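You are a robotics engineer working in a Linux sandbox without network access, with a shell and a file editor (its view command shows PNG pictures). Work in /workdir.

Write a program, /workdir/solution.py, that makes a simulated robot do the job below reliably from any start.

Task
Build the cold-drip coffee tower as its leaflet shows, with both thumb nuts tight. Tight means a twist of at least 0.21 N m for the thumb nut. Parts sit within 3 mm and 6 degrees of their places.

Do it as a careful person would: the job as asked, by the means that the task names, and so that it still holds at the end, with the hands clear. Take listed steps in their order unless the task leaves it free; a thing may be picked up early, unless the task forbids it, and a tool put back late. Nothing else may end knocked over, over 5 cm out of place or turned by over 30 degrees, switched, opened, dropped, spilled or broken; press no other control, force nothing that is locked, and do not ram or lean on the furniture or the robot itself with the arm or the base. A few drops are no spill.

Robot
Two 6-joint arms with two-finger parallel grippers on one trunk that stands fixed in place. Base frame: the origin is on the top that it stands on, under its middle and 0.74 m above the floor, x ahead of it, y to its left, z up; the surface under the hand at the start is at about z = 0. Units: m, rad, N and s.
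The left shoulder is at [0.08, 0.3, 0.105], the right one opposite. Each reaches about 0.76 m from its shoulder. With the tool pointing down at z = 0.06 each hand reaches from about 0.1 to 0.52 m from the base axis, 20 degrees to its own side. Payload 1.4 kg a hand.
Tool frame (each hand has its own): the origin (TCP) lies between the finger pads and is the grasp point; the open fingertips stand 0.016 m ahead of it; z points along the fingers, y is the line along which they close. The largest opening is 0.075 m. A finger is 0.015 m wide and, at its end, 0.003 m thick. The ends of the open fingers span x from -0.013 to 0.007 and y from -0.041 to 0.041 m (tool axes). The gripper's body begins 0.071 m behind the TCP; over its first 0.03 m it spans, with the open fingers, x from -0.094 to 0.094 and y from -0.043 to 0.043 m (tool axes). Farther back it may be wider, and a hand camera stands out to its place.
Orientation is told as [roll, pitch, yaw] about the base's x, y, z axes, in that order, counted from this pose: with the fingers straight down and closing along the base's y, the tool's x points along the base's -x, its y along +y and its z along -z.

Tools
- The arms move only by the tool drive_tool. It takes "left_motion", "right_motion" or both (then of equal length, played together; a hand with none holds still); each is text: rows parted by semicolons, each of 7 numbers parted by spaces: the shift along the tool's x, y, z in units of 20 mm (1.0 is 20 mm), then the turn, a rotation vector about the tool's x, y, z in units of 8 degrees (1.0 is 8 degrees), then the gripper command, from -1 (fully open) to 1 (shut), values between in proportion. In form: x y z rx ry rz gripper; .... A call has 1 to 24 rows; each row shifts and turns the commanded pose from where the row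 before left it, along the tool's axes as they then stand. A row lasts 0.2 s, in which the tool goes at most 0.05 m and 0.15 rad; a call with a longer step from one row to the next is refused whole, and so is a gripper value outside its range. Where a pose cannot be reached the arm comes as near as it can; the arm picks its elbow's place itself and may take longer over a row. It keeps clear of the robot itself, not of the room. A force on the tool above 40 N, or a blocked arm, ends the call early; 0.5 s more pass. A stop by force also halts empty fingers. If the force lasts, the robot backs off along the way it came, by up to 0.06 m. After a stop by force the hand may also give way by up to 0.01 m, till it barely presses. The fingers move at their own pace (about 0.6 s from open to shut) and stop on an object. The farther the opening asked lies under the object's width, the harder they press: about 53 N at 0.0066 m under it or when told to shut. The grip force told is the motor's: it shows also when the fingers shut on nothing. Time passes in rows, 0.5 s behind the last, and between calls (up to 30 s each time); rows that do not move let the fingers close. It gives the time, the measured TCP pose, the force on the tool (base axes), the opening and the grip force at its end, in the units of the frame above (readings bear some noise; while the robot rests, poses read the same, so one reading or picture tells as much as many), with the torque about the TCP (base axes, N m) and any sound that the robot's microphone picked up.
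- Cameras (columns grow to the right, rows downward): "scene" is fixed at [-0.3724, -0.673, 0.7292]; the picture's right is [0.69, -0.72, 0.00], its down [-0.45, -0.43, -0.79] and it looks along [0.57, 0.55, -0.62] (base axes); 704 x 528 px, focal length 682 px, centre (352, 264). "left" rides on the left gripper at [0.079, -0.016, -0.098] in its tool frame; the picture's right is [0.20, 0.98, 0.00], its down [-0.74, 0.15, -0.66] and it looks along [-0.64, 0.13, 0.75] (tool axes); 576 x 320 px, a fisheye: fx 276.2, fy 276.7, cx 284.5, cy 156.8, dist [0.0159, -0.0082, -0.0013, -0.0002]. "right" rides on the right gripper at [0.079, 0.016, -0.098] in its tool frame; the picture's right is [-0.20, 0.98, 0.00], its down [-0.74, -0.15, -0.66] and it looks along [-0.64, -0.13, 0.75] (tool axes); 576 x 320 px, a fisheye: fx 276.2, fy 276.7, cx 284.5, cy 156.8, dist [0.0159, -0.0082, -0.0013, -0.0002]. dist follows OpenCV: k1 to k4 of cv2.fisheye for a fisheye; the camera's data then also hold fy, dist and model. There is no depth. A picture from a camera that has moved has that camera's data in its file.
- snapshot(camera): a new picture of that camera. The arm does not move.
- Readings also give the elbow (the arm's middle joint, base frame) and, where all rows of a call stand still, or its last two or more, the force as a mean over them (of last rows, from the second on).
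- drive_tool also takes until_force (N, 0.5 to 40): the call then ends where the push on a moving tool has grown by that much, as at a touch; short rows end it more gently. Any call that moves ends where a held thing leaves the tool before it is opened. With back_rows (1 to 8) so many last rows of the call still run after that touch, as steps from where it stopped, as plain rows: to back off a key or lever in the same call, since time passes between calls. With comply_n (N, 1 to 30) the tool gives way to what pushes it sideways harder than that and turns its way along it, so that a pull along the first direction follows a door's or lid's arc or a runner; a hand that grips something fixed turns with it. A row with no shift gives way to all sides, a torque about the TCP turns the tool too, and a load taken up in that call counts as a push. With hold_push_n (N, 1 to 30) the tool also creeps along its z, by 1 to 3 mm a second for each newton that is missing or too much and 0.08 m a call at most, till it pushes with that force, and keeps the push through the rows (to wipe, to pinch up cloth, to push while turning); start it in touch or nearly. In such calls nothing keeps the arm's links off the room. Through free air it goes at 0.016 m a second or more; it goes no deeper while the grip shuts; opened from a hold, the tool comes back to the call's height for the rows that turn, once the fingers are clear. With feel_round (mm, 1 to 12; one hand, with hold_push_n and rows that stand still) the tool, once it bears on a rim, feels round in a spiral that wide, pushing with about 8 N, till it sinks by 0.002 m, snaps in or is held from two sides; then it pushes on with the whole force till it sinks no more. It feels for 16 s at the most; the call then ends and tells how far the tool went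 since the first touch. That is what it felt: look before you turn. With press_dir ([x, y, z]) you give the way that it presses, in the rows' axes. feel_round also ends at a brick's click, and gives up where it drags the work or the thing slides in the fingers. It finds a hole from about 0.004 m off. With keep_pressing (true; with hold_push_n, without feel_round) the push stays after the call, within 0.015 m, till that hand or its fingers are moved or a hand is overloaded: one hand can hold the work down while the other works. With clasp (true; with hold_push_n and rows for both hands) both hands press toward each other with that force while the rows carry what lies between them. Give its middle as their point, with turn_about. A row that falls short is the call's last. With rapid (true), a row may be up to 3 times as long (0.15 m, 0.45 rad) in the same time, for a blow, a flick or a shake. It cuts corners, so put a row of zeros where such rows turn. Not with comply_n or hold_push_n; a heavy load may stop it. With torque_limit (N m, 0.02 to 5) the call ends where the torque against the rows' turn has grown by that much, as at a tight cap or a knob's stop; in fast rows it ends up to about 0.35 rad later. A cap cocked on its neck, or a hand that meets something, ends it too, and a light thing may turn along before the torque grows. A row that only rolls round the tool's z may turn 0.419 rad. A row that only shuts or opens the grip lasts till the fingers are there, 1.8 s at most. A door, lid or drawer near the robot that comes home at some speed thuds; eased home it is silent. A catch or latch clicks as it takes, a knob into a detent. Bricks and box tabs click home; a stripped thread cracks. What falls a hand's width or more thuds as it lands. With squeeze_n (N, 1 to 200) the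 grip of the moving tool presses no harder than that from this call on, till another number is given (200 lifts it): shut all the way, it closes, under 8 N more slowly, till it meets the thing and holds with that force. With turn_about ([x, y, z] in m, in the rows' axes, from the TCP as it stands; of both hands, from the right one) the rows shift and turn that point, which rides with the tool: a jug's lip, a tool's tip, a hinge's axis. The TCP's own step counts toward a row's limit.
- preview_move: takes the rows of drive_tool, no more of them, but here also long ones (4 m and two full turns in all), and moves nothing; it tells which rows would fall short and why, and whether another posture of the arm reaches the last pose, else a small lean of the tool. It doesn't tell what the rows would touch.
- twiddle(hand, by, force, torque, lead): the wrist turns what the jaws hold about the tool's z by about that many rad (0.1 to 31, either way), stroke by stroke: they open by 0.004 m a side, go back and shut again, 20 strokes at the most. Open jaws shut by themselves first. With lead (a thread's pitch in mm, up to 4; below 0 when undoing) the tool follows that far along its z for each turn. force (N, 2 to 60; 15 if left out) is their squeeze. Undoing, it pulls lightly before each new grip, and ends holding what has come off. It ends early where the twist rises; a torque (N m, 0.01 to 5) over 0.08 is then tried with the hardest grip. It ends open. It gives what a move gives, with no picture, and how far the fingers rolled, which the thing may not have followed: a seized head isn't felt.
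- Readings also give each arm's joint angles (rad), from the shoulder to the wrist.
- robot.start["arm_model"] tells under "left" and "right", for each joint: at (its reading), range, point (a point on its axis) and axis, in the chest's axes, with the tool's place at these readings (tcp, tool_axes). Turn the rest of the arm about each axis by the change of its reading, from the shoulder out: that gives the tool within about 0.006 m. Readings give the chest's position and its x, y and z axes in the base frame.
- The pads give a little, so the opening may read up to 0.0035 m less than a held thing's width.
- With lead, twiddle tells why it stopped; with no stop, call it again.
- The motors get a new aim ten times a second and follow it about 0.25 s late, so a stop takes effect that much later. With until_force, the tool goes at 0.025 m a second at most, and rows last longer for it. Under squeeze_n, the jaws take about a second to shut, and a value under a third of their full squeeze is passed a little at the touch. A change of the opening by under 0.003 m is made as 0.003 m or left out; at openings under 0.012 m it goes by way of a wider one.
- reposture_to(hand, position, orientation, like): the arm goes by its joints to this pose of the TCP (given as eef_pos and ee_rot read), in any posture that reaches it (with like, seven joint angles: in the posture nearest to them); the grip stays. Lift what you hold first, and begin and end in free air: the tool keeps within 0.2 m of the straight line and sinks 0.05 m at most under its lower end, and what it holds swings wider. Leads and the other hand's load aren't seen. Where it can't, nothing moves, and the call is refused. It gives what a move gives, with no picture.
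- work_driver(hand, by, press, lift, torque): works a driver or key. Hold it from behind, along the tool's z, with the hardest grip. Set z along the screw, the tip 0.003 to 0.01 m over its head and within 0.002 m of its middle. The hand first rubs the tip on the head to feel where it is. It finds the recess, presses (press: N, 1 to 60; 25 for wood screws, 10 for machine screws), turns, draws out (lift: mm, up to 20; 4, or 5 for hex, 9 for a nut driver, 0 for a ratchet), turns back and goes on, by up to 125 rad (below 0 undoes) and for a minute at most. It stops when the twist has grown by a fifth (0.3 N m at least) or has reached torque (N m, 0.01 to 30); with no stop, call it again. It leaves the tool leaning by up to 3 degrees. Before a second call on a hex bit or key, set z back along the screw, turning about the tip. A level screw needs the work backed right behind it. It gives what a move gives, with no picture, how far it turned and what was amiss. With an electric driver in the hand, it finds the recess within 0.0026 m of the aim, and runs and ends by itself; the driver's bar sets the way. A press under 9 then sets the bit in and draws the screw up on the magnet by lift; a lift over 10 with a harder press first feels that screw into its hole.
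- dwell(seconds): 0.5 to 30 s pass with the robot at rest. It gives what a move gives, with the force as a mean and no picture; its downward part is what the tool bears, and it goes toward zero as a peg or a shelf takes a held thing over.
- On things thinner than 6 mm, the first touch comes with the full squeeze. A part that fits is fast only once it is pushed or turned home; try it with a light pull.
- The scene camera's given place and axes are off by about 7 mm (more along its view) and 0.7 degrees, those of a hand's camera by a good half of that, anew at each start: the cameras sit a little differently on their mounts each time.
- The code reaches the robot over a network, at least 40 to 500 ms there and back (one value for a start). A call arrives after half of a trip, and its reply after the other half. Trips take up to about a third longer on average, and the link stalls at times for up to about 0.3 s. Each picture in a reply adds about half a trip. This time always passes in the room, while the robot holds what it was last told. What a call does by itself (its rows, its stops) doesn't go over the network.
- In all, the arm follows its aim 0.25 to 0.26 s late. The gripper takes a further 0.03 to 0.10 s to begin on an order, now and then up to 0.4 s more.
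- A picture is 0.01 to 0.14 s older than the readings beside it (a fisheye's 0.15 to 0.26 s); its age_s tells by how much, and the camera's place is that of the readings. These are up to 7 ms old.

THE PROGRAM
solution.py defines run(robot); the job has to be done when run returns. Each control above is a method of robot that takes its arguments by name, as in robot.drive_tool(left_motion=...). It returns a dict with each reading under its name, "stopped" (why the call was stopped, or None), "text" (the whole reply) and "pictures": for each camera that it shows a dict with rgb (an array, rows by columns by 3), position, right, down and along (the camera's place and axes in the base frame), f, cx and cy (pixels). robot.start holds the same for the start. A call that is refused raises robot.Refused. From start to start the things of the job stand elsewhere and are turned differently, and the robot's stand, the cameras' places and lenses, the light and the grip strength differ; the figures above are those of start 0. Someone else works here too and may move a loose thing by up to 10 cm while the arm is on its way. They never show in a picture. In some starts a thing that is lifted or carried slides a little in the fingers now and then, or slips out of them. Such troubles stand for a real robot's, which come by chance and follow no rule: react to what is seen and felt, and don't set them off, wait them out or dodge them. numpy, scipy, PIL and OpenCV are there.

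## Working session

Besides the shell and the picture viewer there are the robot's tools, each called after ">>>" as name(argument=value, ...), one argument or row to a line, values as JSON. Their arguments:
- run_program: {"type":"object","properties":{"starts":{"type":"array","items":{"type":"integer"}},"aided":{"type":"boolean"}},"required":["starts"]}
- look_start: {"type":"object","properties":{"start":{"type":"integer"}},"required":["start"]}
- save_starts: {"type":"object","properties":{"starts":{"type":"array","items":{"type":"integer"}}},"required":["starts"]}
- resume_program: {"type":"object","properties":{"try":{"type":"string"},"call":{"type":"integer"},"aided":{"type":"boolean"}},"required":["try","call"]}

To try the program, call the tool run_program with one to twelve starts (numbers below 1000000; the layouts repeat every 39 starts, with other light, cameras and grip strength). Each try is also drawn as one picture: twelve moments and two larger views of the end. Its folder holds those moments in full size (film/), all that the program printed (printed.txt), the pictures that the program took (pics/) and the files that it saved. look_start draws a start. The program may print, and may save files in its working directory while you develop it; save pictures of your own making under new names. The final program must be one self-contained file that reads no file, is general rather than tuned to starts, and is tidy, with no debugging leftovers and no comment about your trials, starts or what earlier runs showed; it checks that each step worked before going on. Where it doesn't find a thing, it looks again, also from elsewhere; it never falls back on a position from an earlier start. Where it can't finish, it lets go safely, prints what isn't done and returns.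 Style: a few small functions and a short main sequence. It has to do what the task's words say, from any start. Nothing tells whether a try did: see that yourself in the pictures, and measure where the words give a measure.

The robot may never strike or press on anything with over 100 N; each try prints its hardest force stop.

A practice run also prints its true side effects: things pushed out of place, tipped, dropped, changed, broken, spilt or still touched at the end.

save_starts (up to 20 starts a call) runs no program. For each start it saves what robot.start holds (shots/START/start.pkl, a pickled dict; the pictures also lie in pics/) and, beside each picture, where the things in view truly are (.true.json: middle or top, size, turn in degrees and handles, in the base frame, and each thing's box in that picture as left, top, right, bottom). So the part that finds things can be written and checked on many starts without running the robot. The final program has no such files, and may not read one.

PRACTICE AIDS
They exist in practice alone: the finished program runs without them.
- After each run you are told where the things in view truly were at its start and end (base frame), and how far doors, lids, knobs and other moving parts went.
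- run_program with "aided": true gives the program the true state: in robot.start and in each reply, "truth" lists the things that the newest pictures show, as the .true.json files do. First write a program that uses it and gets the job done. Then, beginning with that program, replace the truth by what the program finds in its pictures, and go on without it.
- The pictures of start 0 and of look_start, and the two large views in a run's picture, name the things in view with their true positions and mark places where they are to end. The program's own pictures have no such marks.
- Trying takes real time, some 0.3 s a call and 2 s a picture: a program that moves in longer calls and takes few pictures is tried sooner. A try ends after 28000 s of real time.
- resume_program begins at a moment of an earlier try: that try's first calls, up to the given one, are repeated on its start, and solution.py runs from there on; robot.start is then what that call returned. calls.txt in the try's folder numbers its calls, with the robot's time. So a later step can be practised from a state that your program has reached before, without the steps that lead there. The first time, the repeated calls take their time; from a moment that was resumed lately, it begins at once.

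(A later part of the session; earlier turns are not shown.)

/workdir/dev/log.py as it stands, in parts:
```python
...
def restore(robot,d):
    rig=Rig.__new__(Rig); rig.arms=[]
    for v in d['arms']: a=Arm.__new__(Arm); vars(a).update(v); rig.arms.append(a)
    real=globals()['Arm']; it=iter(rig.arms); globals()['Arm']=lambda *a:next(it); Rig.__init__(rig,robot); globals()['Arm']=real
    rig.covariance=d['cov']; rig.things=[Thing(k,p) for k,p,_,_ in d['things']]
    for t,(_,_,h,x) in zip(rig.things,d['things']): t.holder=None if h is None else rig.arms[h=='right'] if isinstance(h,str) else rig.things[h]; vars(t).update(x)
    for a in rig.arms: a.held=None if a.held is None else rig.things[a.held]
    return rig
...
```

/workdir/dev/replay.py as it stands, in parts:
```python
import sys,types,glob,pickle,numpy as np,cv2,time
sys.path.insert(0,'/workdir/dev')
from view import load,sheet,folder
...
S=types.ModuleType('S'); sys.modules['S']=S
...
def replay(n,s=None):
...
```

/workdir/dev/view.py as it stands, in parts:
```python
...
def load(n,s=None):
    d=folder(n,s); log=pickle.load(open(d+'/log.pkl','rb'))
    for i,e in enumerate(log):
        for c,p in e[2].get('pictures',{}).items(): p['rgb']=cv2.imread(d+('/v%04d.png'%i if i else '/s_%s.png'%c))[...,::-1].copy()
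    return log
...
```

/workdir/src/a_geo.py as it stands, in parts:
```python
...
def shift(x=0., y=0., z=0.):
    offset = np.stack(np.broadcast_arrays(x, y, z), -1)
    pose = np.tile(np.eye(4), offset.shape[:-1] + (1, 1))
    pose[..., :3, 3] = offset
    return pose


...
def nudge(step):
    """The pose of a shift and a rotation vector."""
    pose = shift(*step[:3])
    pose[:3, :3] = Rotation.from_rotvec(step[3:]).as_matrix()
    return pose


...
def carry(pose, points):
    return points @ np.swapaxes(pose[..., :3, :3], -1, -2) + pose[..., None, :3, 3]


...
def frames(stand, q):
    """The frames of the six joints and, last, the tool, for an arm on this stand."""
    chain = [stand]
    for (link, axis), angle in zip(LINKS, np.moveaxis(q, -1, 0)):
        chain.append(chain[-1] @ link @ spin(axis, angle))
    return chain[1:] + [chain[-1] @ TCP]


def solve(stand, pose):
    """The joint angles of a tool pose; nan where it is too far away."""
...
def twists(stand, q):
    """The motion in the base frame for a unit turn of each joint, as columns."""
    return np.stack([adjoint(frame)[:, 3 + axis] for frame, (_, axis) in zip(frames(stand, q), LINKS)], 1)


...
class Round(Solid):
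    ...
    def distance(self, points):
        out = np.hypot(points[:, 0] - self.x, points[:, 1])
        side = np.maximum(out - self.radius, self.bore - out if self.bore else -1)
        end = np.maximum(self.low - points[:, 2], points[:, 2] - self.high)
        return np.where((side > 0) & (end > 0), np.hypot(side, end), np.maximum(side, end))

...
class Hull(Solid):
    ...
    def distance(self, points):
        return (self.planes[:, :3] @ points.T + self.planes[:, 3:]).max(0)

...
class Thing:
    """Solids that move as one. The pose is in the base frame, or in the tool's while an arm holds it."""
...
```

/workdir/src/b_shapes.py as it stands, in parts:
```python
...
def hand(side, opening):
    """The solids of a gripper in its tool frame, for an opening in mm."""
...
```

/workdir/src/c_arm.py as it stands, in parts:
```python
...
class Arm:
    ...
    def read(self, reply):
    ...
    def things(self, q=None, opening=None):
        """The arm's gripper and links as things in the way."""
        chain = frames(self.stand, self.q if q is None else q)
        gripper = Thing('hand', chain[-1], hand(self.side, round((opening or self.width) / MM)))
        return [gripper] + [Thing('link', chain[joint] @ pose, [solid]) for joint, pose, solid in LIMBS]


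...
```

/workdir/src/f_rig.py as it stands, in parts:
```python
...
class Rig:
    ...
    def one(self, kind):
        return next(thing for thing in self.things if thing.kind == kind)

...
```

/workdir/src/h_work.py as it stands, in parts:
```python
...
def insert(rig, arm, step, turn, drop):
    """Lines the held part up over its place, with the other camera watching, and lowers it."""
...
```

```bash
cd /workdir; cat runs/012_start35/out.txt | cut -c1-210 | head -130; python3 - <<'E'
import pickle
log=pickle.load(open('runs/012_start35/log.pkl','rb'))
last=None
for i,e in enumerate(log):
    T=e[2].get('truth')
    if T and e[0]=='snapshot':
        c=[t for t in T if t['name']=='coffee carafe']
        if c:
            s=(c[0]['centre'],c[0]['tilt'])
            if s!=last: print(i,s)
            last=s
E
```

```text
[44 t=62 r=147] base err[ 0.2 -0.5  0.1] tilt 0.1/0 yaw -90.3/-90.0; carafe err[0.6 0.4 0.1] tilt 0.0/0; tube err[ 0.2 -0.3  0. ] tilt 0.0/0; tube err[ 0.2 -0.6  0. ] tilt 0.0/0; tube err[-0.3  0.   0. ] tilt 0
[48 t=92 r=195] CHECKPOINT 0
[48 t=92 r=196] TAKE carafe left cost 1.0 at [-0.766   0.     36.6428] t 40
[50 t=98 r=210]   look l carafe 69/0.52 err[0.5 0.3 0.2] tilt 0.0/0
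[51 t=101 r=214]   slide miss [ 0.3  1.5 -1.5] F [-0.4, 1.1, 1.6]
[51 t=101 r=214]   creep 0 miss [[0.3, 1.5, -1.5]]
[52 t=101 r=216]   look l carafe 77/0.58 err[0.4 0.2 0.2] tilt 0.0/0
[53 t=104 r=219]   slide miss [ 1.4  0.3 -1.3] F [0.9, 0.3, 2.3]
[54 t=105 r=222]   creep 1 miss [[-0.2, 0.1, -1.2]]
[55 t=105 r=223]   look l carafe 87/0.56 err[0.3 0.2 0.1] tilt 0.0/0
[56 t=107 r=230]   grip 0.0 -> 57.6 49.9
[57 t=109 r=237]   slide miss [-2.9  1.1 -6.4] F [-0.9, 0.2, -4.2]
[58 t=109 r=239]   look l carafe 89/0.67 err[-0.1 -0.3  0.3] tilt 0.8/1
[58 t=109 r=239]   held off plan [1.1, 0.1, -1.4, 0.1, 0.2, 0.1]
[58 t=109 r=239]  INSERT Step(kind='carafe', x=0, seat=25, rim=28, drop=0, within=None) drop 0.0
[65 t=134 r=305]   look lr carafe 218/0.71 err[-0.8 -0.3  0.5] tilt 1.0/1 | at [-1.3 -2.5 40.1] lean [0.4 1. ]  | base 550/0.64 err[ 0.  -0.4 -0. ] tilt 0.1/0 yaw -90.3/-90.0
[66 t=137 r=311]   slide miss [-1.8  2.  -6.3] F [0.0, 0.9, 0.9]
[73 t=145 r=334]   creep 7 miss [[0.5, 0.6, 0.4]]
[75 t=145 r=338]   look lr carafe 202/0.71 err[-0.6  0.4  0.7] tilt 0.4/0 | at [-0.7  0.5 30.2] lean [-0.1 -0.3]  | base 577/0.65 err[ 0.1 -0.3  0. ] tilt 0.1/0 yaw -90.3/-90.0
[82 t=155 r=363]   creep 7 miss [[-1.0, 0.4, 1.8]]
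[84 t=155 r=368]   look lr carafe 220/0.71 err[-0.7 -0.6 -0.1] tilt 1.2/1 | at [-0.6 -0.1 33.4] lean [-0.3 -1.1]  | base 598/0.67 err[-0.  -0.3  0. ] tilt 0.1/0 yaw -90.3/-90.0
[85 t=158 r=377]   slide miss [-0.9  2.   1.9] F [-1.0, 6.5, 0.2]
[87 t=158 r=383]   look lr carafe 189/0.68 err[-0.3  0.3 -0.4] tilt 0.6/0 | at [-1.5 -1.1 26.1] lean [ 0.3 -0.6]  | base 618/0.67 err[ 0.  0. -0.] tilt 0.1/0 yaw -90.3/-90.0
[88 t=161 r=392]   grip 75.0 -> 75.0 0.1
[89 t=163 r=395]   slide miss [-1.4  1.3  1.9] F [0.1, 1.0, -2.8]
[91 t=163 r=398]   look lr carafe 172/0.61 err[-0.1 -0.5  0.1] tilt 0.8/0 | at [-0.1 -0.8 25.5] lean [-0.6 -0.3]  | base 560/0.65 err[-0.1  0.1  0.1] tilt 0.1/0 yaw -90.4/-90.0
[91 t=163 r=398] CHECKPOINT 1
[91 t=163 r=401] TAKE tube left cost 1.2 at [-4.4894 -3.767  66.6294] t 65
[96 t=183 r=438]   look l tube 62/0.82 err[ 0.1 -0.3  0. ] tilt 0.0/0
[97 t=185 r=442]   slide miss [-0.7 -0.6 -0.8] F [-0.5, 0.9, 1.4]
[97 t=185 r=442]   creep 0 miss [[-0.7, -0.6, -0.8]]
[98 t=185 r=444]   look l tube 71/0.84 err[ 0.1 -0.3  0. ] tilt 0.0/0
[99 t=188 r=448]   slide miss [-0.1  1.7 -1.4] F [-2.3, 8.1, 0.4]
[100 t=189 r=450]   creep 1 miss [[0.0, -0.8, 0.6]]
[101 t=189 r=452]   look l tube 123/0.84 err[ 0.2 -0.3 -0. ] tilt 0.0/0
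[102 t=191 r=455]   grip 0.0 -> 16.9 49.9
[103 t=193 r=461]   slide miss [1.1 1.8 1. ] F [-1.1, 1.1, -4.0]
[104 t=193 r=464]   look l tube 86/0.84 err[ 0.2 -0.8 -0.1] tilt 0.2/0
[104 t=193 r=464]   held off plan [1.3, 0.1, 0.2, -0.1, -0.0, 0.2]
[104 t=193 r=464]  INSERT Step(kind='tube', x=-75, seat=25, rim=219, drop=45, within=None) drop 0.0
[109 t=207 r=505]   look lr tube 157/0.64 err[-1.   0.1  0.6] tilt 1.5/2 | at [-75.7   2.5 241.9] lean [0.2 1.5]  | base 44/0.71 err[-0.  -0.4  0.2] tilt 0.0/0 yaw -90.3/-90.0
[110 t=211 r=512]   slide miss [0.3 2.8 2.6] F [0.9, -3.9, 4.0]
[117 t=219 r=536]   creep 7 miss [[-1.3, -1.3, 0.4]]
[119 t=219 r=540]   look lr tube 146/0.59 err[-1.2  0.3  0.8] tilt 0.2/0 | at [-73.6  -1.6 222.1] lean [-0.2 -0. ]  | base 42/0.68 err[-0.  -0.4  0.2] tilt 0.0/0 yaw -90.3/-90.0
[126 t=229 r=565]   creep 7 miss [[0.3, 0.2, -1.0]]
[128 t=229 r=569]   look lr tube 148/0.56 err[-0.2  0.3  0.7] tilt 0.6/1 | at [-75.   -0.3 221. ] lean [ 0.4 -0.4]  | base 47/0.70 err[-0.  -0.4  0.2] tilt 0.0/0 yaw -90.3/-90.0
[129 t=233 r=577]   slide miss [ 0.7 -0.4  0.3] F [-0.2, -4.2, 3.8]
[131 t=233 r=583]   look lr tube 150/0.56 err[-0.4  0.   1. ] tilt 0.5/0 | at [-74.7   0.  207.3] lean [0.3 0.4]  | base 43/0.75 err[-0.  -0.4  0.2] tilt 0.0/0 yaw -90.2/-90.0
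[132 t=237 r=605]   slide miss [-0.5 -0.8  1.9] F [-0.7, -1.2, 3.4]
[134 t=237 r=611]   look lr tube 97/0.77 err[-0.7 -0.9  0.9] tilt 0.5/1 | at [-74.9  -0.1  26.1] lean [-0.6  0.1]  | base 320/0.60 err[-1.1 -1.2  0.3] tilt 0.1/0 yaw -90.4/-90.0
[135 t=239 r=619]   grip 38.0 -> 38.0 0.0
[136 t=241 r=622]   slide miss [2.  0.9 0.9] F [0.3, 0.2, -4.1]
[138 t=241 r=626]   look lr tube 66/0.68 err[-1.8  0.1  0.2] tilt 0.2/0 | at [-74.9  -0.1  25.4] lean [0.1 0. ]  | base 273/0.63 err[-0.9 -0.8  0.2] tilt 0.1/0 yaw -90.2/-90.0
[138 t=241 r=626] CHECKPOINT 2
[138 t=241 r=627] TAKE tube left cost 1.5 at [-5.507  -2.0044 72.6294] t 65
[141 t=254 r=650]   look l tube 50/0.52 err[-0.1  0.1  0.1] tilt 0.0/0
[142 t=257 r=653]   slide miss [ 0.7 -0.8  3.8] F [-1.1, -0.1, 2.8]
[143 t=258 r=655]   creep 1 miss [[0.6, -0.9, -0.8]]
[144 t=258 r=657]   look l tube 66/0.46 err[-0.1  0.1  0.1] tilt 0.0/0
[145 t=261 r=661]   slide miss [ 1.2  0.8 -0.1] F [-2.6, 8.0, -0.5]
[152 t=269 r=679]   creep 7 miss [[0.5, 0.4, -1.9]]
[153 t=269 r=681]   look l tube 118/0.56 err[-0.1 -0.   0.1] tilt 0.1/0
[154 t=271 r=685]   grip 0.0 -> 16.1 49.8
[155 t=273 r=692]   slide miss [-0.   0.4 -4.9] F [-0.8, -1.3, -2.6]
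[156 t=273 r=694]   look l tube 82/0.55 err[ 0.1 -0.1  0.6] tilt 0.2/1
[156 t=273 r=694]   held off plan [-0.9, 0.1, -0.4, -0.1, -0.9, 0.1]
[156 t=273 r=694]  INSERT Step(kind='tube', x=75, seat=25, rim=219, drop=45, within=None) drop 0.0
[160 t=283 r=734]   look lr tube 159/0.53 err[-0.9  0.3  0.8] tilt 0.7/1 | at [ 76.1  -0.8 239.1] lean [0.4 0.5]  | base 47/0.81 err[-1.1 -0.4  0.1] tilt 0.0/0 yaw -90.3/-90.0
[161 t=286 r=743]   slide miss [ 0.6  0.7 -1.7] F [2.8, -7.3, 5.5]
[168 t=295 r=770]   creep 7 miss [[-0.5, 0.5, 0.7]]
[170 t=295 r=776]   look lr tube 157/0.56 err[-0.2  0.5  0.5] tilt 0.2/0 | at [ 74.4  -0.7 222.8] lean [-0.2  0.1]  | base 45/0.78 err[-1.2 -0.3  0.1] tilt 0.0/0 yaw -90.3/-90.0
[177 t=305 r=809]   creep 7 miss [[0.2, -0.2, -3.2]]
[179 t=305 r=814]   look lr tube 155/0.56 err[-1.1 -0.2  0.8] tilt 0.6/1 | at [ 75.3   0.2 219.1] lean [-0.5  0.3]  | base 44/0.79 err[-1.2 -0.3  0.1] tilt 0.0/0 yaw -90.3/-90.0
[180 t=308 r=826]   slide miss [0.5 1.  2.6] F [3.2, -5.1, 4.6]
[182 t=308 r=833]   look lr tube 151/0.54 err[-1.2  1.   0.1] tilt 0.4/0 | at [ 74.2   0.7 209.3] lean [-0.3 -0.1]  | base 38/0.80 err[-1.3 -0.1  0.1] tilt 0.1/0 yaw -90.3/-90.0
[183 t=313 r=860]   slide miss [-0.8 -0.5  3.2] F [0.0, -1.1, 3.4]
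[185 t=313 r=867]   look lr tube 66/0.66 err[-0.4 -1.1  0.2] tilt 1.2/1 | at [76.7  1.2 28.5] lean [-1.2 -0.2]  | base 102/0.73 err[-0.7 -0.2  0.2] tilt 0.1/0 yaw -90.6/-90.0
[186 t=315 r=878]   grip 38.0 -> 38.0 0.1
[187 t=317 r=883]   slide miss [ 4.9 -0.4  1.2] F [2.3, -5.0, -1.4]
[189 t=317 r=887]   look lr tube 62/0.54 err[-0.1 -0.1  0.5] tilt 0.2/0 | at [75.  -0.  25.8] lean [ 0.1 -0. ]  | base 190/0.66 err[-0.5  0.1  0.2] tilt 0.1/0 yaw -90.4/-90.0
[189 t=317 r=887] CHECKPOINT 3
[189 t=317 r=888] TAKE shelf right cost 4.2 at [-13.4266 -26.1989  19.6179] t 35
[193 t=334 r=926]   look r shelf 164/0.83 err[-0.3  1.3 -0.2] tilt 0.1/0 yaw -90.3/-90.0
[194 t=336 r=932]   slide miss [-0.3 -1.3 -3.8] F [0.8, -1.0, 2.6]
[197 t=340 r=941]   creep 3 miss [[0.3, -0.7, -1.6]]
[198 t=340 r=943]   look r shelf 164/0.82 err[-0.3  1.3 -0.2] tilt 0.1/0 yaw -90.4/-90.0
[199 t=342 r=949]   slide miss [-2.2 -0.8 -1. ] F [-1.0, 0.2, 2.7]
[202 t=346 r=958]   creep 3 miss [[0.9, 0.1, -0.3]]
[203 t=346 r=960]   look r shelf 159/0.78 err[-0.1  1.3 -0.2] tilt 0.1/0 yaw -90.4/-90.0
[204 t=348 r=967]   grip 0.0 -> 12.9 50.2
[205 t=350 r=979]   slide miss [-1.5 -2.7 -4.5] F [-0.4, -0.3, -3.1]
[206 t=350 r=982]   look r shelf 269/0.79 err[ 0.4  1.7 -0.1] tilt 1.5/2 yaw -88.8/-88.0
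[206 t=350 r=982]   held off plan [0.6, 0.0, -0.0, -1.7, -1.4, -0.2]
[206 t=350 r=982]  INSERT Step(kind='shelf', x=0, seat=105, rim=219, drop=30, within=None) drop 0.0
[211 t=363 r=1032]   look rl shelf 397/0.73 err[0.3 0.1 0. ] tilt 0.5/1 yaw -90.0/-90.0 | at [  0.6  -0.5 236.3] lean [-0.2  0.5] yaw 0.5 | base 174/0.74 err[-0.2 -0.3  0.2] tilt 0.1/0 yaw -90.5/-90.0
[212 t=367 r=1041]   slide miss [0.5 1.  0.8] F [3.2, 0.9, 4.0]
[215 t=370 r=1054]   creep 3 miss [[-0.1, 0.1, -0.1], [0.3, 0.1, 0.1]]
[217 t=370 r=1059]   look rl shelf 386/0.76 err[0.7 0.5 0.5] tilt 0.1/0 yaw -90.2/-90.0 | at [  0.   -0.1 221.8] lean [0. 0.] yaw 0.3 | base 154/0.78 err[-0.2 -0.4  0.2] tilt 0.1/0 yaw -90.5/-90.0
[217 t=370 r=1059]   creep 0 miss [[-0.5, -0.0, -0.2], [0.3, -0.0, -0.2]]
[219 t=370 r=1066]   look rl shelf 383/0.76 err[0.7 0.5 0.5] tilt 0.1/0 yaw -90.1/-90.0 | at [  0.   -0.1 221.8] lean [0.1 0.1] yaw 0.4 | base 154/0.80 err[-0.1 -0.4  0.2] tilt 0.1/0 yaw -90.5/-90.0
[220 t=375 r=1078]   slide miss [1.  0.4 0.1] F [2.6, 0.7, 4.9]
[222 t=375 r=1083]   look rl shelf 385/0.73 err[0.8 0.  0.5] tilt 0.9/1 yaw -90.1/-90.0 | at [ -0.5   1.1 206.8] lean [ 0.5 -0.7] yaw 0.3 | base 162/0.73 err[-0.2 -0.4  0.2] tilt 0.0/0 yaw -90.4/-90.0
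[223 t=378 r=1100]   slide miss [ 1.7 -0.   1.5] F [1.7, 1.6, 2.6]
[225 t=378 r=1107]   look rl shelf 250/0.77 err[0.8 0.4 0.7] tilt 0.4/1 yaw -90.2/-90.0 | at [  0.3   0.7 105.9] lean [-0.1 -0.3] yaw 0.1 | base 235/0.79 err[ 0.2 -0.2  0.3] tilt 0.2/0 yaw -90.2/-90.0
[226 t=381 r=1120]   grip 29.0 -> 29.5 0.1
[227 t=383 r=1126]   slide miss [ 0.5 -0.6 -1.1] F [-1.5, 0.8, -3.8]
[229 t=383 r=1130]   look lr shelf 249/0.81 err[ 0.7  0.6 -0.1] tilt 0.2/0 yaw -90.1/-90.0 | at [  0.2   0.4 105.1] lean [-0.3  0.1] yaw 0.0 | base 191/0.78 err[ 0.2 -0.2  0.3] tilt 0.1/0 yaw -90.1/-90.0
[229 t=383 r=1130] CHECKPOINT 4
[229 t=383 r=1131] TAKE grounds left cost 1.2 at [ 0.8529  0.1504 43.5   ] t 30
[233 t=398 r=1168]   look l grounds 117/0.62 err[-0.9  0.7  0.2] tilt 0.1/0
[234 t=400 r=1173]   slide miss [-0.1  2.1  1.5] F [-0.1, 1.1, 1.6]
[235 t=401 r=1176]   creep 1 miss [[0.1, 0.8, -0.4]]
[236 t=401 r=1178]   look l grounds 125/0.66 err[-0.8  0.5  0.2] tilt 0.1/0
[237 t=404 r=1184]   slide miss [1.2 1.7 1.5] F [0.6, 1.8, 1.5]
[239 t=407 r=1190]   creep 2 miss [[-0.5, -0.3, -0.9]]
[240 t=407 r=1192]   look l grounds 151/0.74 err[-0.7  0.3  0.2] tilt 0.1/0
[241 t=409 r=1203]   grip 0.0 -> 50.2 49.6
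[242 t=411 r=1215]   slide miss [-2.4 -2.  -1.2] F [-1.1, 0.8, -3.3]
[243 t=411 r=1218]   look l grounds 129/0.65 err[-0.1  0.3 -0. ] tilt 0.1/0
[243 t=411 r=1218]   held off plan [-0.5, 0.1, -0.7, 0.1, -0.6, -0.1]
[243 t=411 r=1218]  INSERT Step(kind='grounds', x=0, seat=99, rim=115, drop=0, within=None) drop 0.0
[248 t=429 r=1295]   look lr grounds 173/0.68 err[-0.8 -0.5  0.8] tilt 1.2/1 | at [  0.4  -2.3 131.2] lean [1.  0.5]  | base 227/0.65 err[ 0.2 -0.5  0.1] tilt 0.1/0 yaw -90.4/-90.0
[249 t=432 r=1311]   slide miss [-1.6 -0.5 -4.2] F [5.0, -8.0, 4.3]
[256 t=441 r=1342]   creep 7 miss [[0.8, 0.9, -0.8]]
[258 t=441 r=1348]   look lr grounds 177/0.67 err[-0.1 -0.4  0.8] tilt 0.5/0 | at [ -1.1   0.3 117.2] lean [-0.2  0.4]  | base 225/0.68 err[ 0.3 -0.6  0.1] tilt 0.1/0 yaw -90.5/-90.0
[265 t=451 r=1388]   creep 7 miss [[0.6, -0.8, 0.3]]
[267 t=451 r=1394]   look lr grounds 182/0.67 err[-0.6  0.2  0.9] tilt 1.1/1 | at [  0.5   0.7 118.3] lean [-0.9  0.7]  | base 217/0.70 err[ 0.3 -0.7  0.1] tilt 0.1/0 yaw -90.5/-90.0
[268 t=454 r=1406]   slide miss [-0.7 -0.6 -0.2] F [5.2, -7.0, 3.6]
[270 t=454 r=1410]   look lr grounds 190/0.66 err[-0.5  0.3  0.3] tilt 0.2/0 | at [  0.9  -0.6 102.7] lean [ 0.2 -0.2]  | base 227/0.69 err[ 0.2 -0.7  0.2] tilt 0.1/0 yaw -90.7/-90.0
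[271 t=458 r=1423]   slide miss [ 0.4 -0.1  1. ] F [3.4, -7.8, 3.4]
3 ([0.402, 0.022, 0.043], 0)
58 ([0.398, 0.023, 0.071], 1)
64 ([0.293, -0.112, 0.083], 1)
74 ([0.295, -0.113, 0.073], 0)
83 ([0.294, -0.112, 0.077], 1)
86 ([0.293, -0.112, 0.07], 0)
90 ([0.293, -0.112, 0.069], 0)
96 ([0.376, -0.093, 0.053], 124)
133 ([0.376, -0.094, 0.053], 125)
134 ([0.376, -0.096, 0.052], 124)
137 ([0.375, -0.097, 0.052], 124)
184 ([0.375, -0.098, 0.052], 124)
247 ([0.38, -0.062, 0.052], 120)
248 ([0.383, -0.047, 0.051], 118)
257 ([0.385, -0.033, 0.051], 116)
269 ([0.385, -0.032, 0.051], 116)
313 ([0.387, -0.02, 0.05], 115)
315 ([0.471, 0.372, 0.03], 89)
316 ([0.482, 0.418, 0.029], 90)
319 ([6.88, -3.337, -60.735], 82)
```

```bash
cd /workdir; python3 - <<'E'
import pickle
log=pickle.load(open('runs/012_start35/log.pkl','rb'))
for i in range(88,97):
    e=log[i]; r=e[2]
    print(i,e[0],{k:(v[:60] if isinstance(v,str) else v) for k,v in e[1].items()},r.get('left_eef_pos'),r.get('left_gripper_width'),r.get('left_grasp_force'),r.get('clock'))
print(log[89][2]['text'])
print(log[96][2]['text'])
E
cat runs/012_start35/printed.txt | head -30; sed -n 130,240p runs/012_start35/out.txt | cut -c1-200
```

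```text
88 drive_tool {'left_motion': '0.000000 0.000000 -0.000000 -0.000000 0.000000 0.000000 -1.0'} [0.2944, -0.1104, 0.0758] 0.075 0.1 161.2
89 drive_tool {'left_motion': '0.568163 0.105001 -1.625030 -0.377374 0.009207 -0.123010 -1.'} [0.2773, -0.1119, 0.1213] 0.075 0.0 163.2
90 snapshot {'camera': 'left'} None None None None
91 snapshot {'camera': 'right'} None None None None
92 drive_tool {'right_motion': '0.024005 -0.369449 -1.143609 0.459198 0.292062 0.361653 0.89'} [0.2767, -0.1128, 0.1231] 0.075 0.1 172.7
93 drive_tool {'right_motion': '-0.030258 -0.139203 -0.145201 0.103611 -0.053789 0.151812 0.'} [0.2766, -0.1129, 0.1233] 0.075 0.0 174.1
94 drive_tool {'left_motion': '0.304273 -0.225964 -0.673376 -0.066202 -0.004156 -0.047865 -'} [0.2273, -0.1982, 0.1279] 0.038 0.1 179.9
95 drive_tool {'left_motion': '-0.343581 -0.295040 0.198838 0.006948 -0.285474 -0.718335 -0'} [0.2067, -0.2602, 0.1335] 0.038 0.0 182.7
96 snapshot {'camera': 'left'} None None None None
clock: 163.2
left_eef_pos: [0.2773, -0.1119, 0.1213]
left_ee_rot: [0.05, 0.67, -2.918]
left_force: [0.1, 1.0, -2.8]
left_wrist_torque: [-0.05, -0.06, -0.04]
left_gripper_width: 0.075
left_grasp_force: 0.0
left_joint angles: [1.386, 0.686, 0.0, 1.169, 1.251, 2.241, -1.562]
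left_elbow: [0.0939, 0.1158, 0.3091]
right_eef_pos: [0.3629, -0.2645, 0.0668]
right_ee_rot: [0.007, -0.714, 1.321]
right_force: [-0.1, 0.2, 1.1]
right_wrist_torque: [-0.09, 0.13, -0.05]
right_gripper_width: 0.004
right_grasp_force: 0.1
right_joint angles: [-0.133, 0.075, 0.0, 2.032, 0.942, 0.862, -1.422]
right_elbow: [0.0991, -0.3048, 0.368]
left joints allow a turn about the tool's z of: [0.349, -3.665]
chest position: [-0.0001, -0.0001, 0.1049]
chest axes: [[1.0, 0.0, 0.0], [0.0, 1.0, 0.0], [0.0, 0.0, 1.0]]
taken
[271 t=458 r=1423]   slide miss [ 0.4 -0.1  1. ] F [3.4, -7.8, 3.4]
[273 t=458 r=1431]   look lr grounds 206/0.62 err[-0.8  0.4  0.8] tilt 0.2/0 | at [ -0.2   0.  100.2] lean [ 0.2 -0.1]  | base 228/0.67 err[ 0.2 -0.7  0.1] tilt 0.1/0 yaw -90.6/-90.0
[274 t=461 r=1442]   grip 72.0 -> 72.0 0.1
[275 t=463 r=1447]   slide miss [-0.4 -0.6  1.6] F [-5.7, 5.9, -5.7]
[277 t=463 r=1452]   look lr grounds 198/0.44 err[-1.5  2.4  0.2] tilt 1.6/0 | at [-1.6 -0.1 99.6] lean [-1.  -1.4]  | base 236/0.69 err[ 0.3 -0.6  0.1] tilt 0.1/0 yaw -90.7/-90.0
[277 t=463 r=1452] CHECKPOINT 5
[277 t=463 r=1454] TAKE strainer left cost 1.4 at [ 2.6328 -4.5601 41.7195] t 40
[281 t=478 r=1495]   look l strainer 99/0.54 err[-0.1  0.6 -0.2] tilt 0.0/0
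[282 t=480 r=1501]   slide miss [ 0.9 -0.8  2.7] F [-0.7, 2.0, 2.7]
[282 t=480 r=1501]   creep 0 miss [[0.9, -0.8, 2.7]]
[283 t=480 r=1503]   look l strainer 115/0.60 err[-0.1  0.4 -0.1] tilt 0.0/0
[284 t=483 r=1508]   slide miss [ 2.5 -0.9  1.6] F [-0.1, 1.4, 2.1]
[289 t=489 r=1525]   creep 5 miss [[-0.5, -0.2, -0.4]]
[290 t=489 r=1527]   look l strainer 139/0.62 err[ 0.   0.4 -0.1] tilt 0.0/0
[291 t=492 r=1539]   grip 0.0 -> 42.8 50.2
[292 t=494 r=1550]   slide miss [-0.5 -0.7 -1.9] F [-0.6, 1.5, -4.1]
[293 t=494 r=1552]   look l strainer 133/0.64 err[-0.6  0.8  0.5] tilt 0.2/0
[293 t=494 r=1552]   held off plan [-1.5, 0.1, -1.1, 0.2, -0.5, -0.1]
[293 t=494 r=1553]  INSERT Step(kind='strainer', x=0, seat=117, rim=153, drop=12, within='grounds') drop 0.0
[297 t=506 r=1594]   look lr strainer 193/0.60 err[-1.1  0.8  0.8] tilt 0.7/1 | at [  2.1  -0.4 169.5] lean [0.1 0.6]  | base 267/0.62 err[-0.  -0.1 -0. ] tilt 0.1/0 yaw -90.5/-90.0
[298 t=509 r=1603]   slide miss [-0.6  0.  -2.5] F [2.6, -7.6, 4.8]
[299 t=510 r=1607]   creep 1 miss [[0.5, 0.0, -0.8]]
[301 t=510 r=1612]   look lr strainer 192/0.58 err[-0.3  0.8  0.2] tilt 0.5/0 | at [ -1.    0.7 155. ] lean [0.4 0.2]  | base 274/0.62 err[-0.1 -0.  -0. ] tilt 0.1/0 yaw -90.4/-90.0
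[308 t=520 r=1646]   creep 7 miss [[-0.6, -0.3, -0.1]]
[310 t=520 r=1651]   look lr strainer 189/0.61 err[-0.5  0.5  0.3] tilt 0.6/1 | at [ -0.5  -0.2 156. ] lean [ 0.2 -0.6]  | base 276/0.61 err[-0.1 -0.  -0. ] tilt 0.1/0 yaw -90.4/-90.0
[311 t=524 r=1666]   slide miss [-1.6 -0.2  1.6] F [1.8, -8.5, 4.5]
[313 t=524 r=1676]   look lr strainer 112/0.48 err[-0.9  1.1  1. ] tilt 0.5/0 | at [  0.1  -1.7 142.7] lean [-0.4  0.3]  | base 266/0.63 err[-0.3  0.1  0. ] tilt 0.0/0 yaw -90.2/-90.0
[314 t=528 r=1707]   slide miss [ 0.3  0.8 13.1] F [1.3, -6.3, 5.5]
[316 t=528 r=1716]   look lr strainer 89/0.44 err[-0.6  0.5  0.5] tilt 2.0/2 | at [ -0.8   1.7 129.9] lean [-1.5 -1.4]  | base 275/0.60 err[0.2 0.  0.4] tilt 0.1/0 yaw -90.5/-90.0
[317 t=530 r=1729]    # drive_tool ['heard: crash']
[317 t=530 r=1729]   grip 63.4 -> 63.8 0.1
[318 t=532 r=1734]   slide miss [-0.2 -1.4 -0.8] F [-1.5, 8.3, -6.2]
[320 t=532 r=1741]   look lr strainer 82/0.65 err[-1.4  0.4 -0.2] tilt 0.4/0 | at [ -0.4   0.8 119.2] lean [ 0.4 -0.3]  | base 257/0.63 err[-0.1  0.1  0.4] tilt 0.1/0 yaw -90.5/-90.0
[320 t=532 r=1741] CHECKPOINT 6
[320 t=532 r=1744] TAKE tube right cost 0.7 at [ 3.1816 -3.7917 68.5355] t 45
[324 t=546 r=1774]   look r tube 36/0.83 err[-0.1 -0.4 -0.1] tilt 0.1/0
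[325 t=549 r=1779]   slide miss [ 0.1 -0.2  0.1] F [-0.4, -1.8, 1.9]
[325 t=549 r=1779]   creep 0 miss [[0.1, -0.2, 0.1]]
[326 t=549 r=1781]   look r tube 52/0.80 err[-0.  -0.4 -0.1] tilt 0.1/0
[327 t=552 r=1788]   slide miss [2.6 0.  0.9] F [-1.2, -1.5, 2.1]
[331 t=556 r=1799]   creep 4 miss [[0.3, -0.6, -0.2]]
[332 t=556 r=1800]   look r tube 86/0.75 err[-0.  -0.6 -0. ] tilt 0.1/0
[333 t=558 r=1805]   grip 0.0 -> 16.9 49.7
[334 t=560 r=1814]   slide miss [-0.9  1.4  0.4] F [-1.1, 1.0, -3.9]
[335 t=560 r=1816]   look r tube 60/0.84 err[0.7 0.4 0.6] tilt 0.6/0
[335 t=560 r=1816]   held off plan [-1.1, 0.2, -0.7, -0.1, 0.1, 0.1]
[335 t=560 r=1816]  INSERT Step(kind='tube', x=-75, seat=115, rim=219, drop=20, within=None) drop 0.0
[339 t=573 r=1860]   look rl tube 145/0.70 err[ 0.1 -0.4 -0.3] tilt 0.1/0 | at [-71.6  -3.2 240. ] lean [0. 0.]  | base 200/0.73 err[-0.1  0.   0.2] tilt 0.0/0 yaw -90.3/-90.0
[340 t=576 r=1868]   slide miss [-0.4  0.1 -0.5] F [3.1, 2.8, 4.1]
[341 t=578 r=1872]   creep 1 miss [[-0.1, -0.2, 1.4]]
[343 t=578 r=1876]   look rl tube 130/0.69 err[ 0.1 -0.3  0. ] tilt 0.1/0 | at [-74.8  -0.3 223.3] lean [-0.1 -0. ]  | base 197/0.74 err[-0.1 -0.1  0.2] tilt 0.0/0 yaw -90.3/-90.0
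[350 t=587 r=1902]   creep 7 miss [[0.5, 0.3, 2.2]]
[352 t=587 r=1906]   look rl tube 131/0.72 err[-0.5 -0.1  0. ] tilt 0.8/1 | at [-75.3   0.5 224.3] lean [ 0.3 -0.8]  | base 199/0.73 err[-0.  -0.2  0.3] tilt 0.0/0 yaw -90.3/-90.0
[353 t=591 r=1917]   slide miss [-1.1 -0.3  1.5] F [1.1, 4.5, 5.2]
[355 t=591 r=1924]   look rl tube 124/0.72 err[-0.5 -0.3  0.3] tilt 0.2/0 | at [-75.7  -1.2 208.5] lean [ 0.2 -0.2]  | base 189/0.74 err[ 0.1 -0.7  0.2] tilt 0.1/0 yaw -90.3/-90.0
[356 t=594 r=1946]   slide miss [-0.5  0.6  3. ] F [1.2, 3.7, 2.9]
[358 t=594 r=1953]   look rl tube 110/0.77 err[-0.9 -0.3  0.7] tilt 0.2/0 | at [-75.   -0.5 118. ] lean [ 0.2 -0.1]  | base 147/0.75 err[ 0.1 -0.2  0.2] tilt 0.2/0 yaw -90.3/-90.0
[359 t=597 r=1962]   grip 38.0 -> 37.8 0.1
[360 t=599 r=1966]   slide miss [ 1.  -2.3  2.6] F [1.7, -1.6, -3.3]
[362 t=599 r=1969]   look lr tube 116/0.74 err[-0.7 -0.2 -0.4] tilt 0.2/0 | at [-75.3  -0.2 114.9] lean [-0.2 -0. ]  | base 166/0.76 err[ 0.1 -0.5  0.2] tilt 0.1/0 yaw -90.3/-90.0
[362 t=599 r=1969] CHECKPOINT 7
[362 t=599 r=1971] TAKE tube right cost 0.8 at [ 4.5372 -2.6195 68.0907] t 50
[365 t=613 r=1994]   look r tube 52/0.81 err[-0.7 -0.7 -0. ] tilt 0.1/0
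[366 t=615 r=1998]   slide miss [0.3 1.  1.2] F [1.5, -4.0, 1.3]
[366 t=615 r=1998]   creep 0 miss [[0.3, 1.0, 1.2]]
[367 t=615 r=2000]   look r tube 59/0.82 err[-0.8 -0.6 -0. ] tilt 0.1/0
[368 t=619 r=2004]   slide miss [-0.4  0.5  0. ] F [-0.4, -2.9, 2.0]
[368 t=619 r=2004]   creep 0 miss [[-0.4, 0.5, 0.0]]
[369 t=619 r=2006]   look r tube 106/0.80 err[-0.8 -0.6  0. ] tilt 0.1/0
[370 t=621 r=2012]   grip 0.0 -> 16.1 50.3
[371 t=623 r=2022]   slide miss [-0.1  0.7  0.5] F [-0.4, -1.2, -4.3]
[372 t=623 r=2024]   look r tube 69/0.80 err[-0.1  0.3  0.5] tilt 0.4/0
[372 t=623 r=2024]   held off plan [-0.5, 0.1, -0.7, -0.1, -0.3, 0.0]
[372 t=623 r=2024]  INSERT Step(kind='tube', x=75, seat=115, rim=219, drop=20, within=None) drop 0.0
[377 t=635 r=2064]   look rl tube 140/0.49 err[-0.7 -0.   0.2] tilt 0.5/0 | at [ 77.3   2.2 237.6] lean [-0.  -0.5]  | base 95/0.67 err[-0.1  0.2  0.1] tilt 0.1/0 yaw -90.4/-90.0
[378 t=638 r=2070]   slide miss [-1.5 -1.4  0.9] F [1.3, -1.2, 4.4]
[380 t=641 r=2077]   creep 2 miss [[0.6, -0.1, -0.6]]
[382 t=641 r=2081]   look rl tube 141/0.47 err[0.2 0.4 0.9] tilt 0.3/1 | at [ 74.9   0.5 221.3] lean [-0.2  0.3]  | base 98/0.62 err[-0.  0.  0.] tilt 0.0/0 yaw -90.3/-90.0
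[389 t=651 r=2105]   creep 7 miss [[-0.4, -0.4, 0.6]]
[391 t=651 r=2109]   look rl tube 141/0.48 err[-0.4  0.9  0.3] tilt 1.1/1 | at [ 75.7  -0.1 222.7] lean [-0.4 -1. ]  | base 99/0.61 err[-0.   0.2  0. ] tilt 0.0/0 yaw -90.3/-90.0
[392 t=654 r=2119]   slide miss [ 0.2  0.6 -0.3] F [0.6, 2.9, 4.0]
[394 t=654 r=2127]   look rl tube 143/0.51 err[-0.5 -0.2  0.3] tilt 0.2/1 | at [ 74.7   0.1 206.8] lean [-0.1 -0.2]  | base 87/0.63 err[ 0.   0.4 -0. ] tilt 0.0/0 yaw -90.3/-90.0
[395 t=658 r=2150]   slide miss [-0.6 -0.1  1. ] F [1.2, 0.8, 4.1]
[397 t=658 r=2158]   look rl tube 100/0.75 err[-0.1  0.3  0.4] tilt 0.3/0 | at [ 75.4   0.2 116. ] lean [-0.3  0.5]  | base 61/0.49 err[ 0.1  0.5 -0. ] tilt 0.3/0 yaw -90.4/-90.0
[398 t=661 r=2174]   grip 38.0 -> 38.2 0.0
[399 t=663 r=2178]   slide miss [ 0.3  0.5 -0.7] F [-1.2, 1.8, -5.6]
[401 t=663 r=2181]   look lr tube 118/0.67 err[-0.2 -0.1 -0.3] tilt 0.1/0 | at [ 75.   -0.1 115.3] lean [-0.  0.]  | base 83/0.61 err[ 0.5 -0.2 -0.2] tilt 0.1/0 yaw -90.4/-90.0
[401 t=663 r=2181] CHECKPOINT 8
[401 t=663 r=2182] TAKE shelf left cost 4.2 at [-64.1939   0.      19.0177] t 40
[404 t=674 r=2202]   look l shelf 172/0.78 err[-1.   0.8 -0.2] tilt 0.1/0 yaw -90.3/-90.0
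[405 t=677 r=2206]   slide miss [-0.6 -0.9  1.4] F [0.1, 2.0, 2.0]
[405 t=677 r=2206]   creep 0 miss [[-0.6, -0.9, 1.4]]
[406 t=677 r=2207]   look l shelf 160/0.75 err[-0.9  0.7 -0.2] tilt 0.1/0 yaw -90.3/-90.0
[407 t=680 r=2212]   slide miss [ 0.6 -1.5  1.6] F [0.7, 1.8, 1.4]
[408 t=681 r=2214]   creep 1 miss [[0.1, -0.6, -0.5]]
[409 t=681 r=2216]   look l shelf 114/0.66 err[-0.8  0.7 -0.1] tilt 0.1/0 yaw -90.3/-90.0
[410 t=683 r=2221]   grip 0.0 -> 26.8 50.4
[411 t=685 r=2229]   slide miss [1.2 1.8 0.5] F [0.0, -0.7, -4.1]
[412 t=685 r=2231]   look l shelf 104/0.72 err[-0.7 -1.   0.2] tilt 0.6/1 yaw -90.2/-90.0
[412 t=685 r=2231]   held off plan [-1.5, -0.1, -0.7, -0.3, 0.1, -0.4]
[412 t=685 r=2231]  INSERT Step(kind='shelf', x=0, seat=195, rim=219, drop=0, within=None) drop 0.0
[417 t=700 r=2272]   look lr shelf 433/0.65 err[ 0.1 -0.7 -0. ] tilt 0.2/0 yaw -90.7/-91.0 | at [  0.4  -0.9 240.7] lean [-0.1 -0.1] yaw -0.4 | base 61/0.49 err[ 0.2 -0.3 -0.2] tilt 0.1/0 yaw -90.4/-9
[418 t=703 r=2279]   slide miss [-1.6  1.8 -3.1] F [5.2, -4.0, 6.0]
[421 t=707 r=2288]   creep 3 miss [[0.1, -0.4, 0.1], [0.3, -0.4, 0.2]]
[423 t=707 r=2292]   look lr shelf 340/0.68 err[ 0.2 -0.4  0.4] tilt 0.2/0 yaw -90.3/-91.0 | at [  0.2   0.2 222.1] lean [-0.  -0.2] yaw 0.0 | base 50/0.60 err[ 0.2 -0.2 -0.2] tilt 0.1/0 yaw -90.3/-90
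[423 t=707 r=2292]   creep 0 miss [[0.1, -0.2, 0.0], [0.2, -0.2, 0.1]]
[425 t=707 r=2298]   look lr shelf 341/0.67 err[ 0.2 -0.4  0.4] tilt 0.2/0 yaw -90.3/-91.0 | at [  0.2   0.1 222.1] lean [-0.  -0.1] yaw 0.0 | base 50/0.62 err[ 0.3 -0.2 -0.2] tilt 0.1/0 yaw -90.3/-90
[426 t=712 r=2308]   slide miss [-0.9 -1.3 -2.2] F [5.4, -4.2, 4.5]
[428 t=712 r=2315]   look lr shelf 315/0.71 err[-0.3 -0.9  0.9] tilt 0.3/0 yaw -90.4/-91.0 | at [  0.2  -0.5 204.6] lean [0.2 0.1] yaw -0.2 | base 60/0.53 err[ 0.2 -0.6 -0.1] tilt 0.1/0 yaw -90.2/-90.
[429 t=715 r=2331]   slide miss [ 0.9 -0.4  1.1] F [4.5, -4.4, 4.5]
[431 t=715 r=2340]   look lr shelf 315/0.71 err[ 0.4 -0.6  0.4] tilt 0.1/0 yaw -90.4/-91.0 | at [  0.8  -0.1 196.1] lean [-0.2  0. ] yaw -0.2 | base 68/0.69 err[ 0.4 -0.5 -0.2] tilt 0.2/0 yaw -90.2/-9
```

```bash
cd /workdir; cat > /tmp/chk.py <<'E'
import sys; sys.path.insert(0,'/workdir/dev')
from replay import *
d=pickle.load(open('/workdir/runs/012_start35/ck_1.pkl','rb')); log=pickle.load(open('/workdir/runs/012_start35/log.pkl','rb'))
rig=S.restore(types.SimpleNamespace(start=log[0][2]),d); a=rig.arms[0]; c=rig.one('carafe')
T=S.frames(a.plan,a.aim)[-1]
for i in (94,):
    for row in log[i][1]['left_motion'].split(';')[:12]:
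        T=T@S.nudge(np.array(row.split()[:6],float)*np.repeat([.02,8*S.DEG],3)); q=S.solve(a.plan,T)+a.q-a.reading; P=S.frames(a.stand,q)[-1]
        print(P[:3,3],[round(1e3*c.distance(S.carry(P,S.Thing('h',P,S.hand(1,o)).points)).min(),1) for o in (75,38)])
# joint stiffness from the force readings
rig,views,log=replay(12,35) if 0 else (rig,None,log)
T={a:S.frames(a.plan,S.solve(a.plan,S.shift(*log[0][2][a.name+'_eef_pos'])@np.block([[S.Rotation.from_euler('xyz',log[0][2][a.name+'_ee_rot']).as_matrix(),np.zeros((3,1))],[np.zeros((1,3)),1]])@S.DOWN))[-1] for a in rig.arms}
X=[];Y=[]
for name,k,r,_ in log[1:]:
    if name!='drive_tool': continue
    for a in rig.arms:
        if a.name+'_motion' in k:
            for row in k[a.name+'_motion'].split(';'): T[a]=T[a]@S.nudge(np.array(row.split()[:6],float)*np.repeat([.02,8*S.DEG],3))
            a.aim=S.solve(a.plan,T[a]); a.read(r); p=S.frames(a.plan,a.reading)[-1][:3,3]; F=np.array(r[a.name+'_force']); M=np.array(r[a.name+'_wrist_torque'])
            X.append(a.aim-a.reading); Y.append(-S.twists(a.plan,a.reading).T@np.r_[F,M+np.cross(p,F)])
X=np.array(X);Y=np.array(Y)
for j in range(6):
    p=np.polyfit(X[:,j],Y[:,j],1); print(j,p,np.std(Y[:,j]-np.polyval(p,X[:,j])),np.std(Y[:,j]))
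for q in S.SURVEY: 
    th=a.things(q*[-1,1,1,1,-1,-1],.004); print(S.frames(a.plan,q*[-1,1,1,1,-1,-1])[-1][:3,3], min(S.carry(t.pose,t.points)[:,2].min() for t in th[:1]))
E
python3 /tmp/chk.py
```

```text
[ 0.2687 -0.1117  0.1431] [np.float64(26.9), np.float64(22.2)]
[ 0.2635 -0.1024  0.1628] [np.float64(44.7), np.float64(43.5)]
[ 0.2557 -0.0867  0.1914] [np.float64(73.1), np.float64(72.4)]
[ 0.2514 -0.0769  0.2069] [np.float64(88.8), np.float64(88.5)]
[ 0.2495 -0.0724  0.2137] [np.float64(95.7), np.float64(95.6)]
[ 0.249  -0.0712  0.2154] [np.float64(97.4), np.float64(97.4)]
[ 0.2479 -0.0756  0.2055] [np.float64(88.7), np.float64(88.1)]
[ 0.2479 -0.0797  0.2009] [np.float64(86.2), np.float64(84.3)]
[ 0.2476 -0.0858  0.1939] [np.float64(82.4), np.float64(77.7)]
[ 0.2472 -0.0921  0.1868] [np.float64(71.7), np.float64(68.5)]
[ 0.2466 -0.0985  0.1797] [np.float64(61.8), np.float64(59.8)]
[ 0.2457 -0.1051  0.1724] [np.float64(52.9), np.float64(51.7)]
0 [23.9081  0.0895] 0.4850957205089967 0.5170578680417004
1 [0.8836 0.1945] 0.7485429493462925 0.7487674168764837
2 [67.8562  0.3223] 0.7712632973236866 1.3460657712345436
3 [-33.0967   0.1505] 0.8683768876964045 0.9902807318390606
4 [ 2.774  -0.0317] 0.2202991064300362 0.2255398901839447
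5 [3.0225 0.0017] 0.13241602370046263 0.13863281674896785
[ 0.3611 -0.3     0.2998] 0.2851764635877304
[ 0.2677 -0.14    0.2993] 0.2822046176687442
[ 0.2441 -0.1587  0.3031] 0.2879160508820479
[ 0.3335 -0.1637  0.3019] 0.28162174986251115
[ 0.2561 -0.2738  0.3023] 0.26043320652661966
[ 0.258  -0.435   0.2973] 0.267356238376267
[ 0.3484 -0.3457  0.3602] 0.3158173796193583
[ 0.2485 -0.3896  0.3103] 0.29314431699298926
[ 0.2258 -0.5913  0.3249] 0.3084886123137443
[ 0.3588 -0.4935  0.2796] 0.2556985031393453
[ 0.2617 -0.4275  0.3312] 0.2844081058384467
[ 0.2633 -0.2682  0.2914] 0.2546168439460795
[ 0.2965 -0.1754  0.3005] 0.28019420776235904
[ 0.3217 -0.2207  0.2996] 0.283886597006874
```

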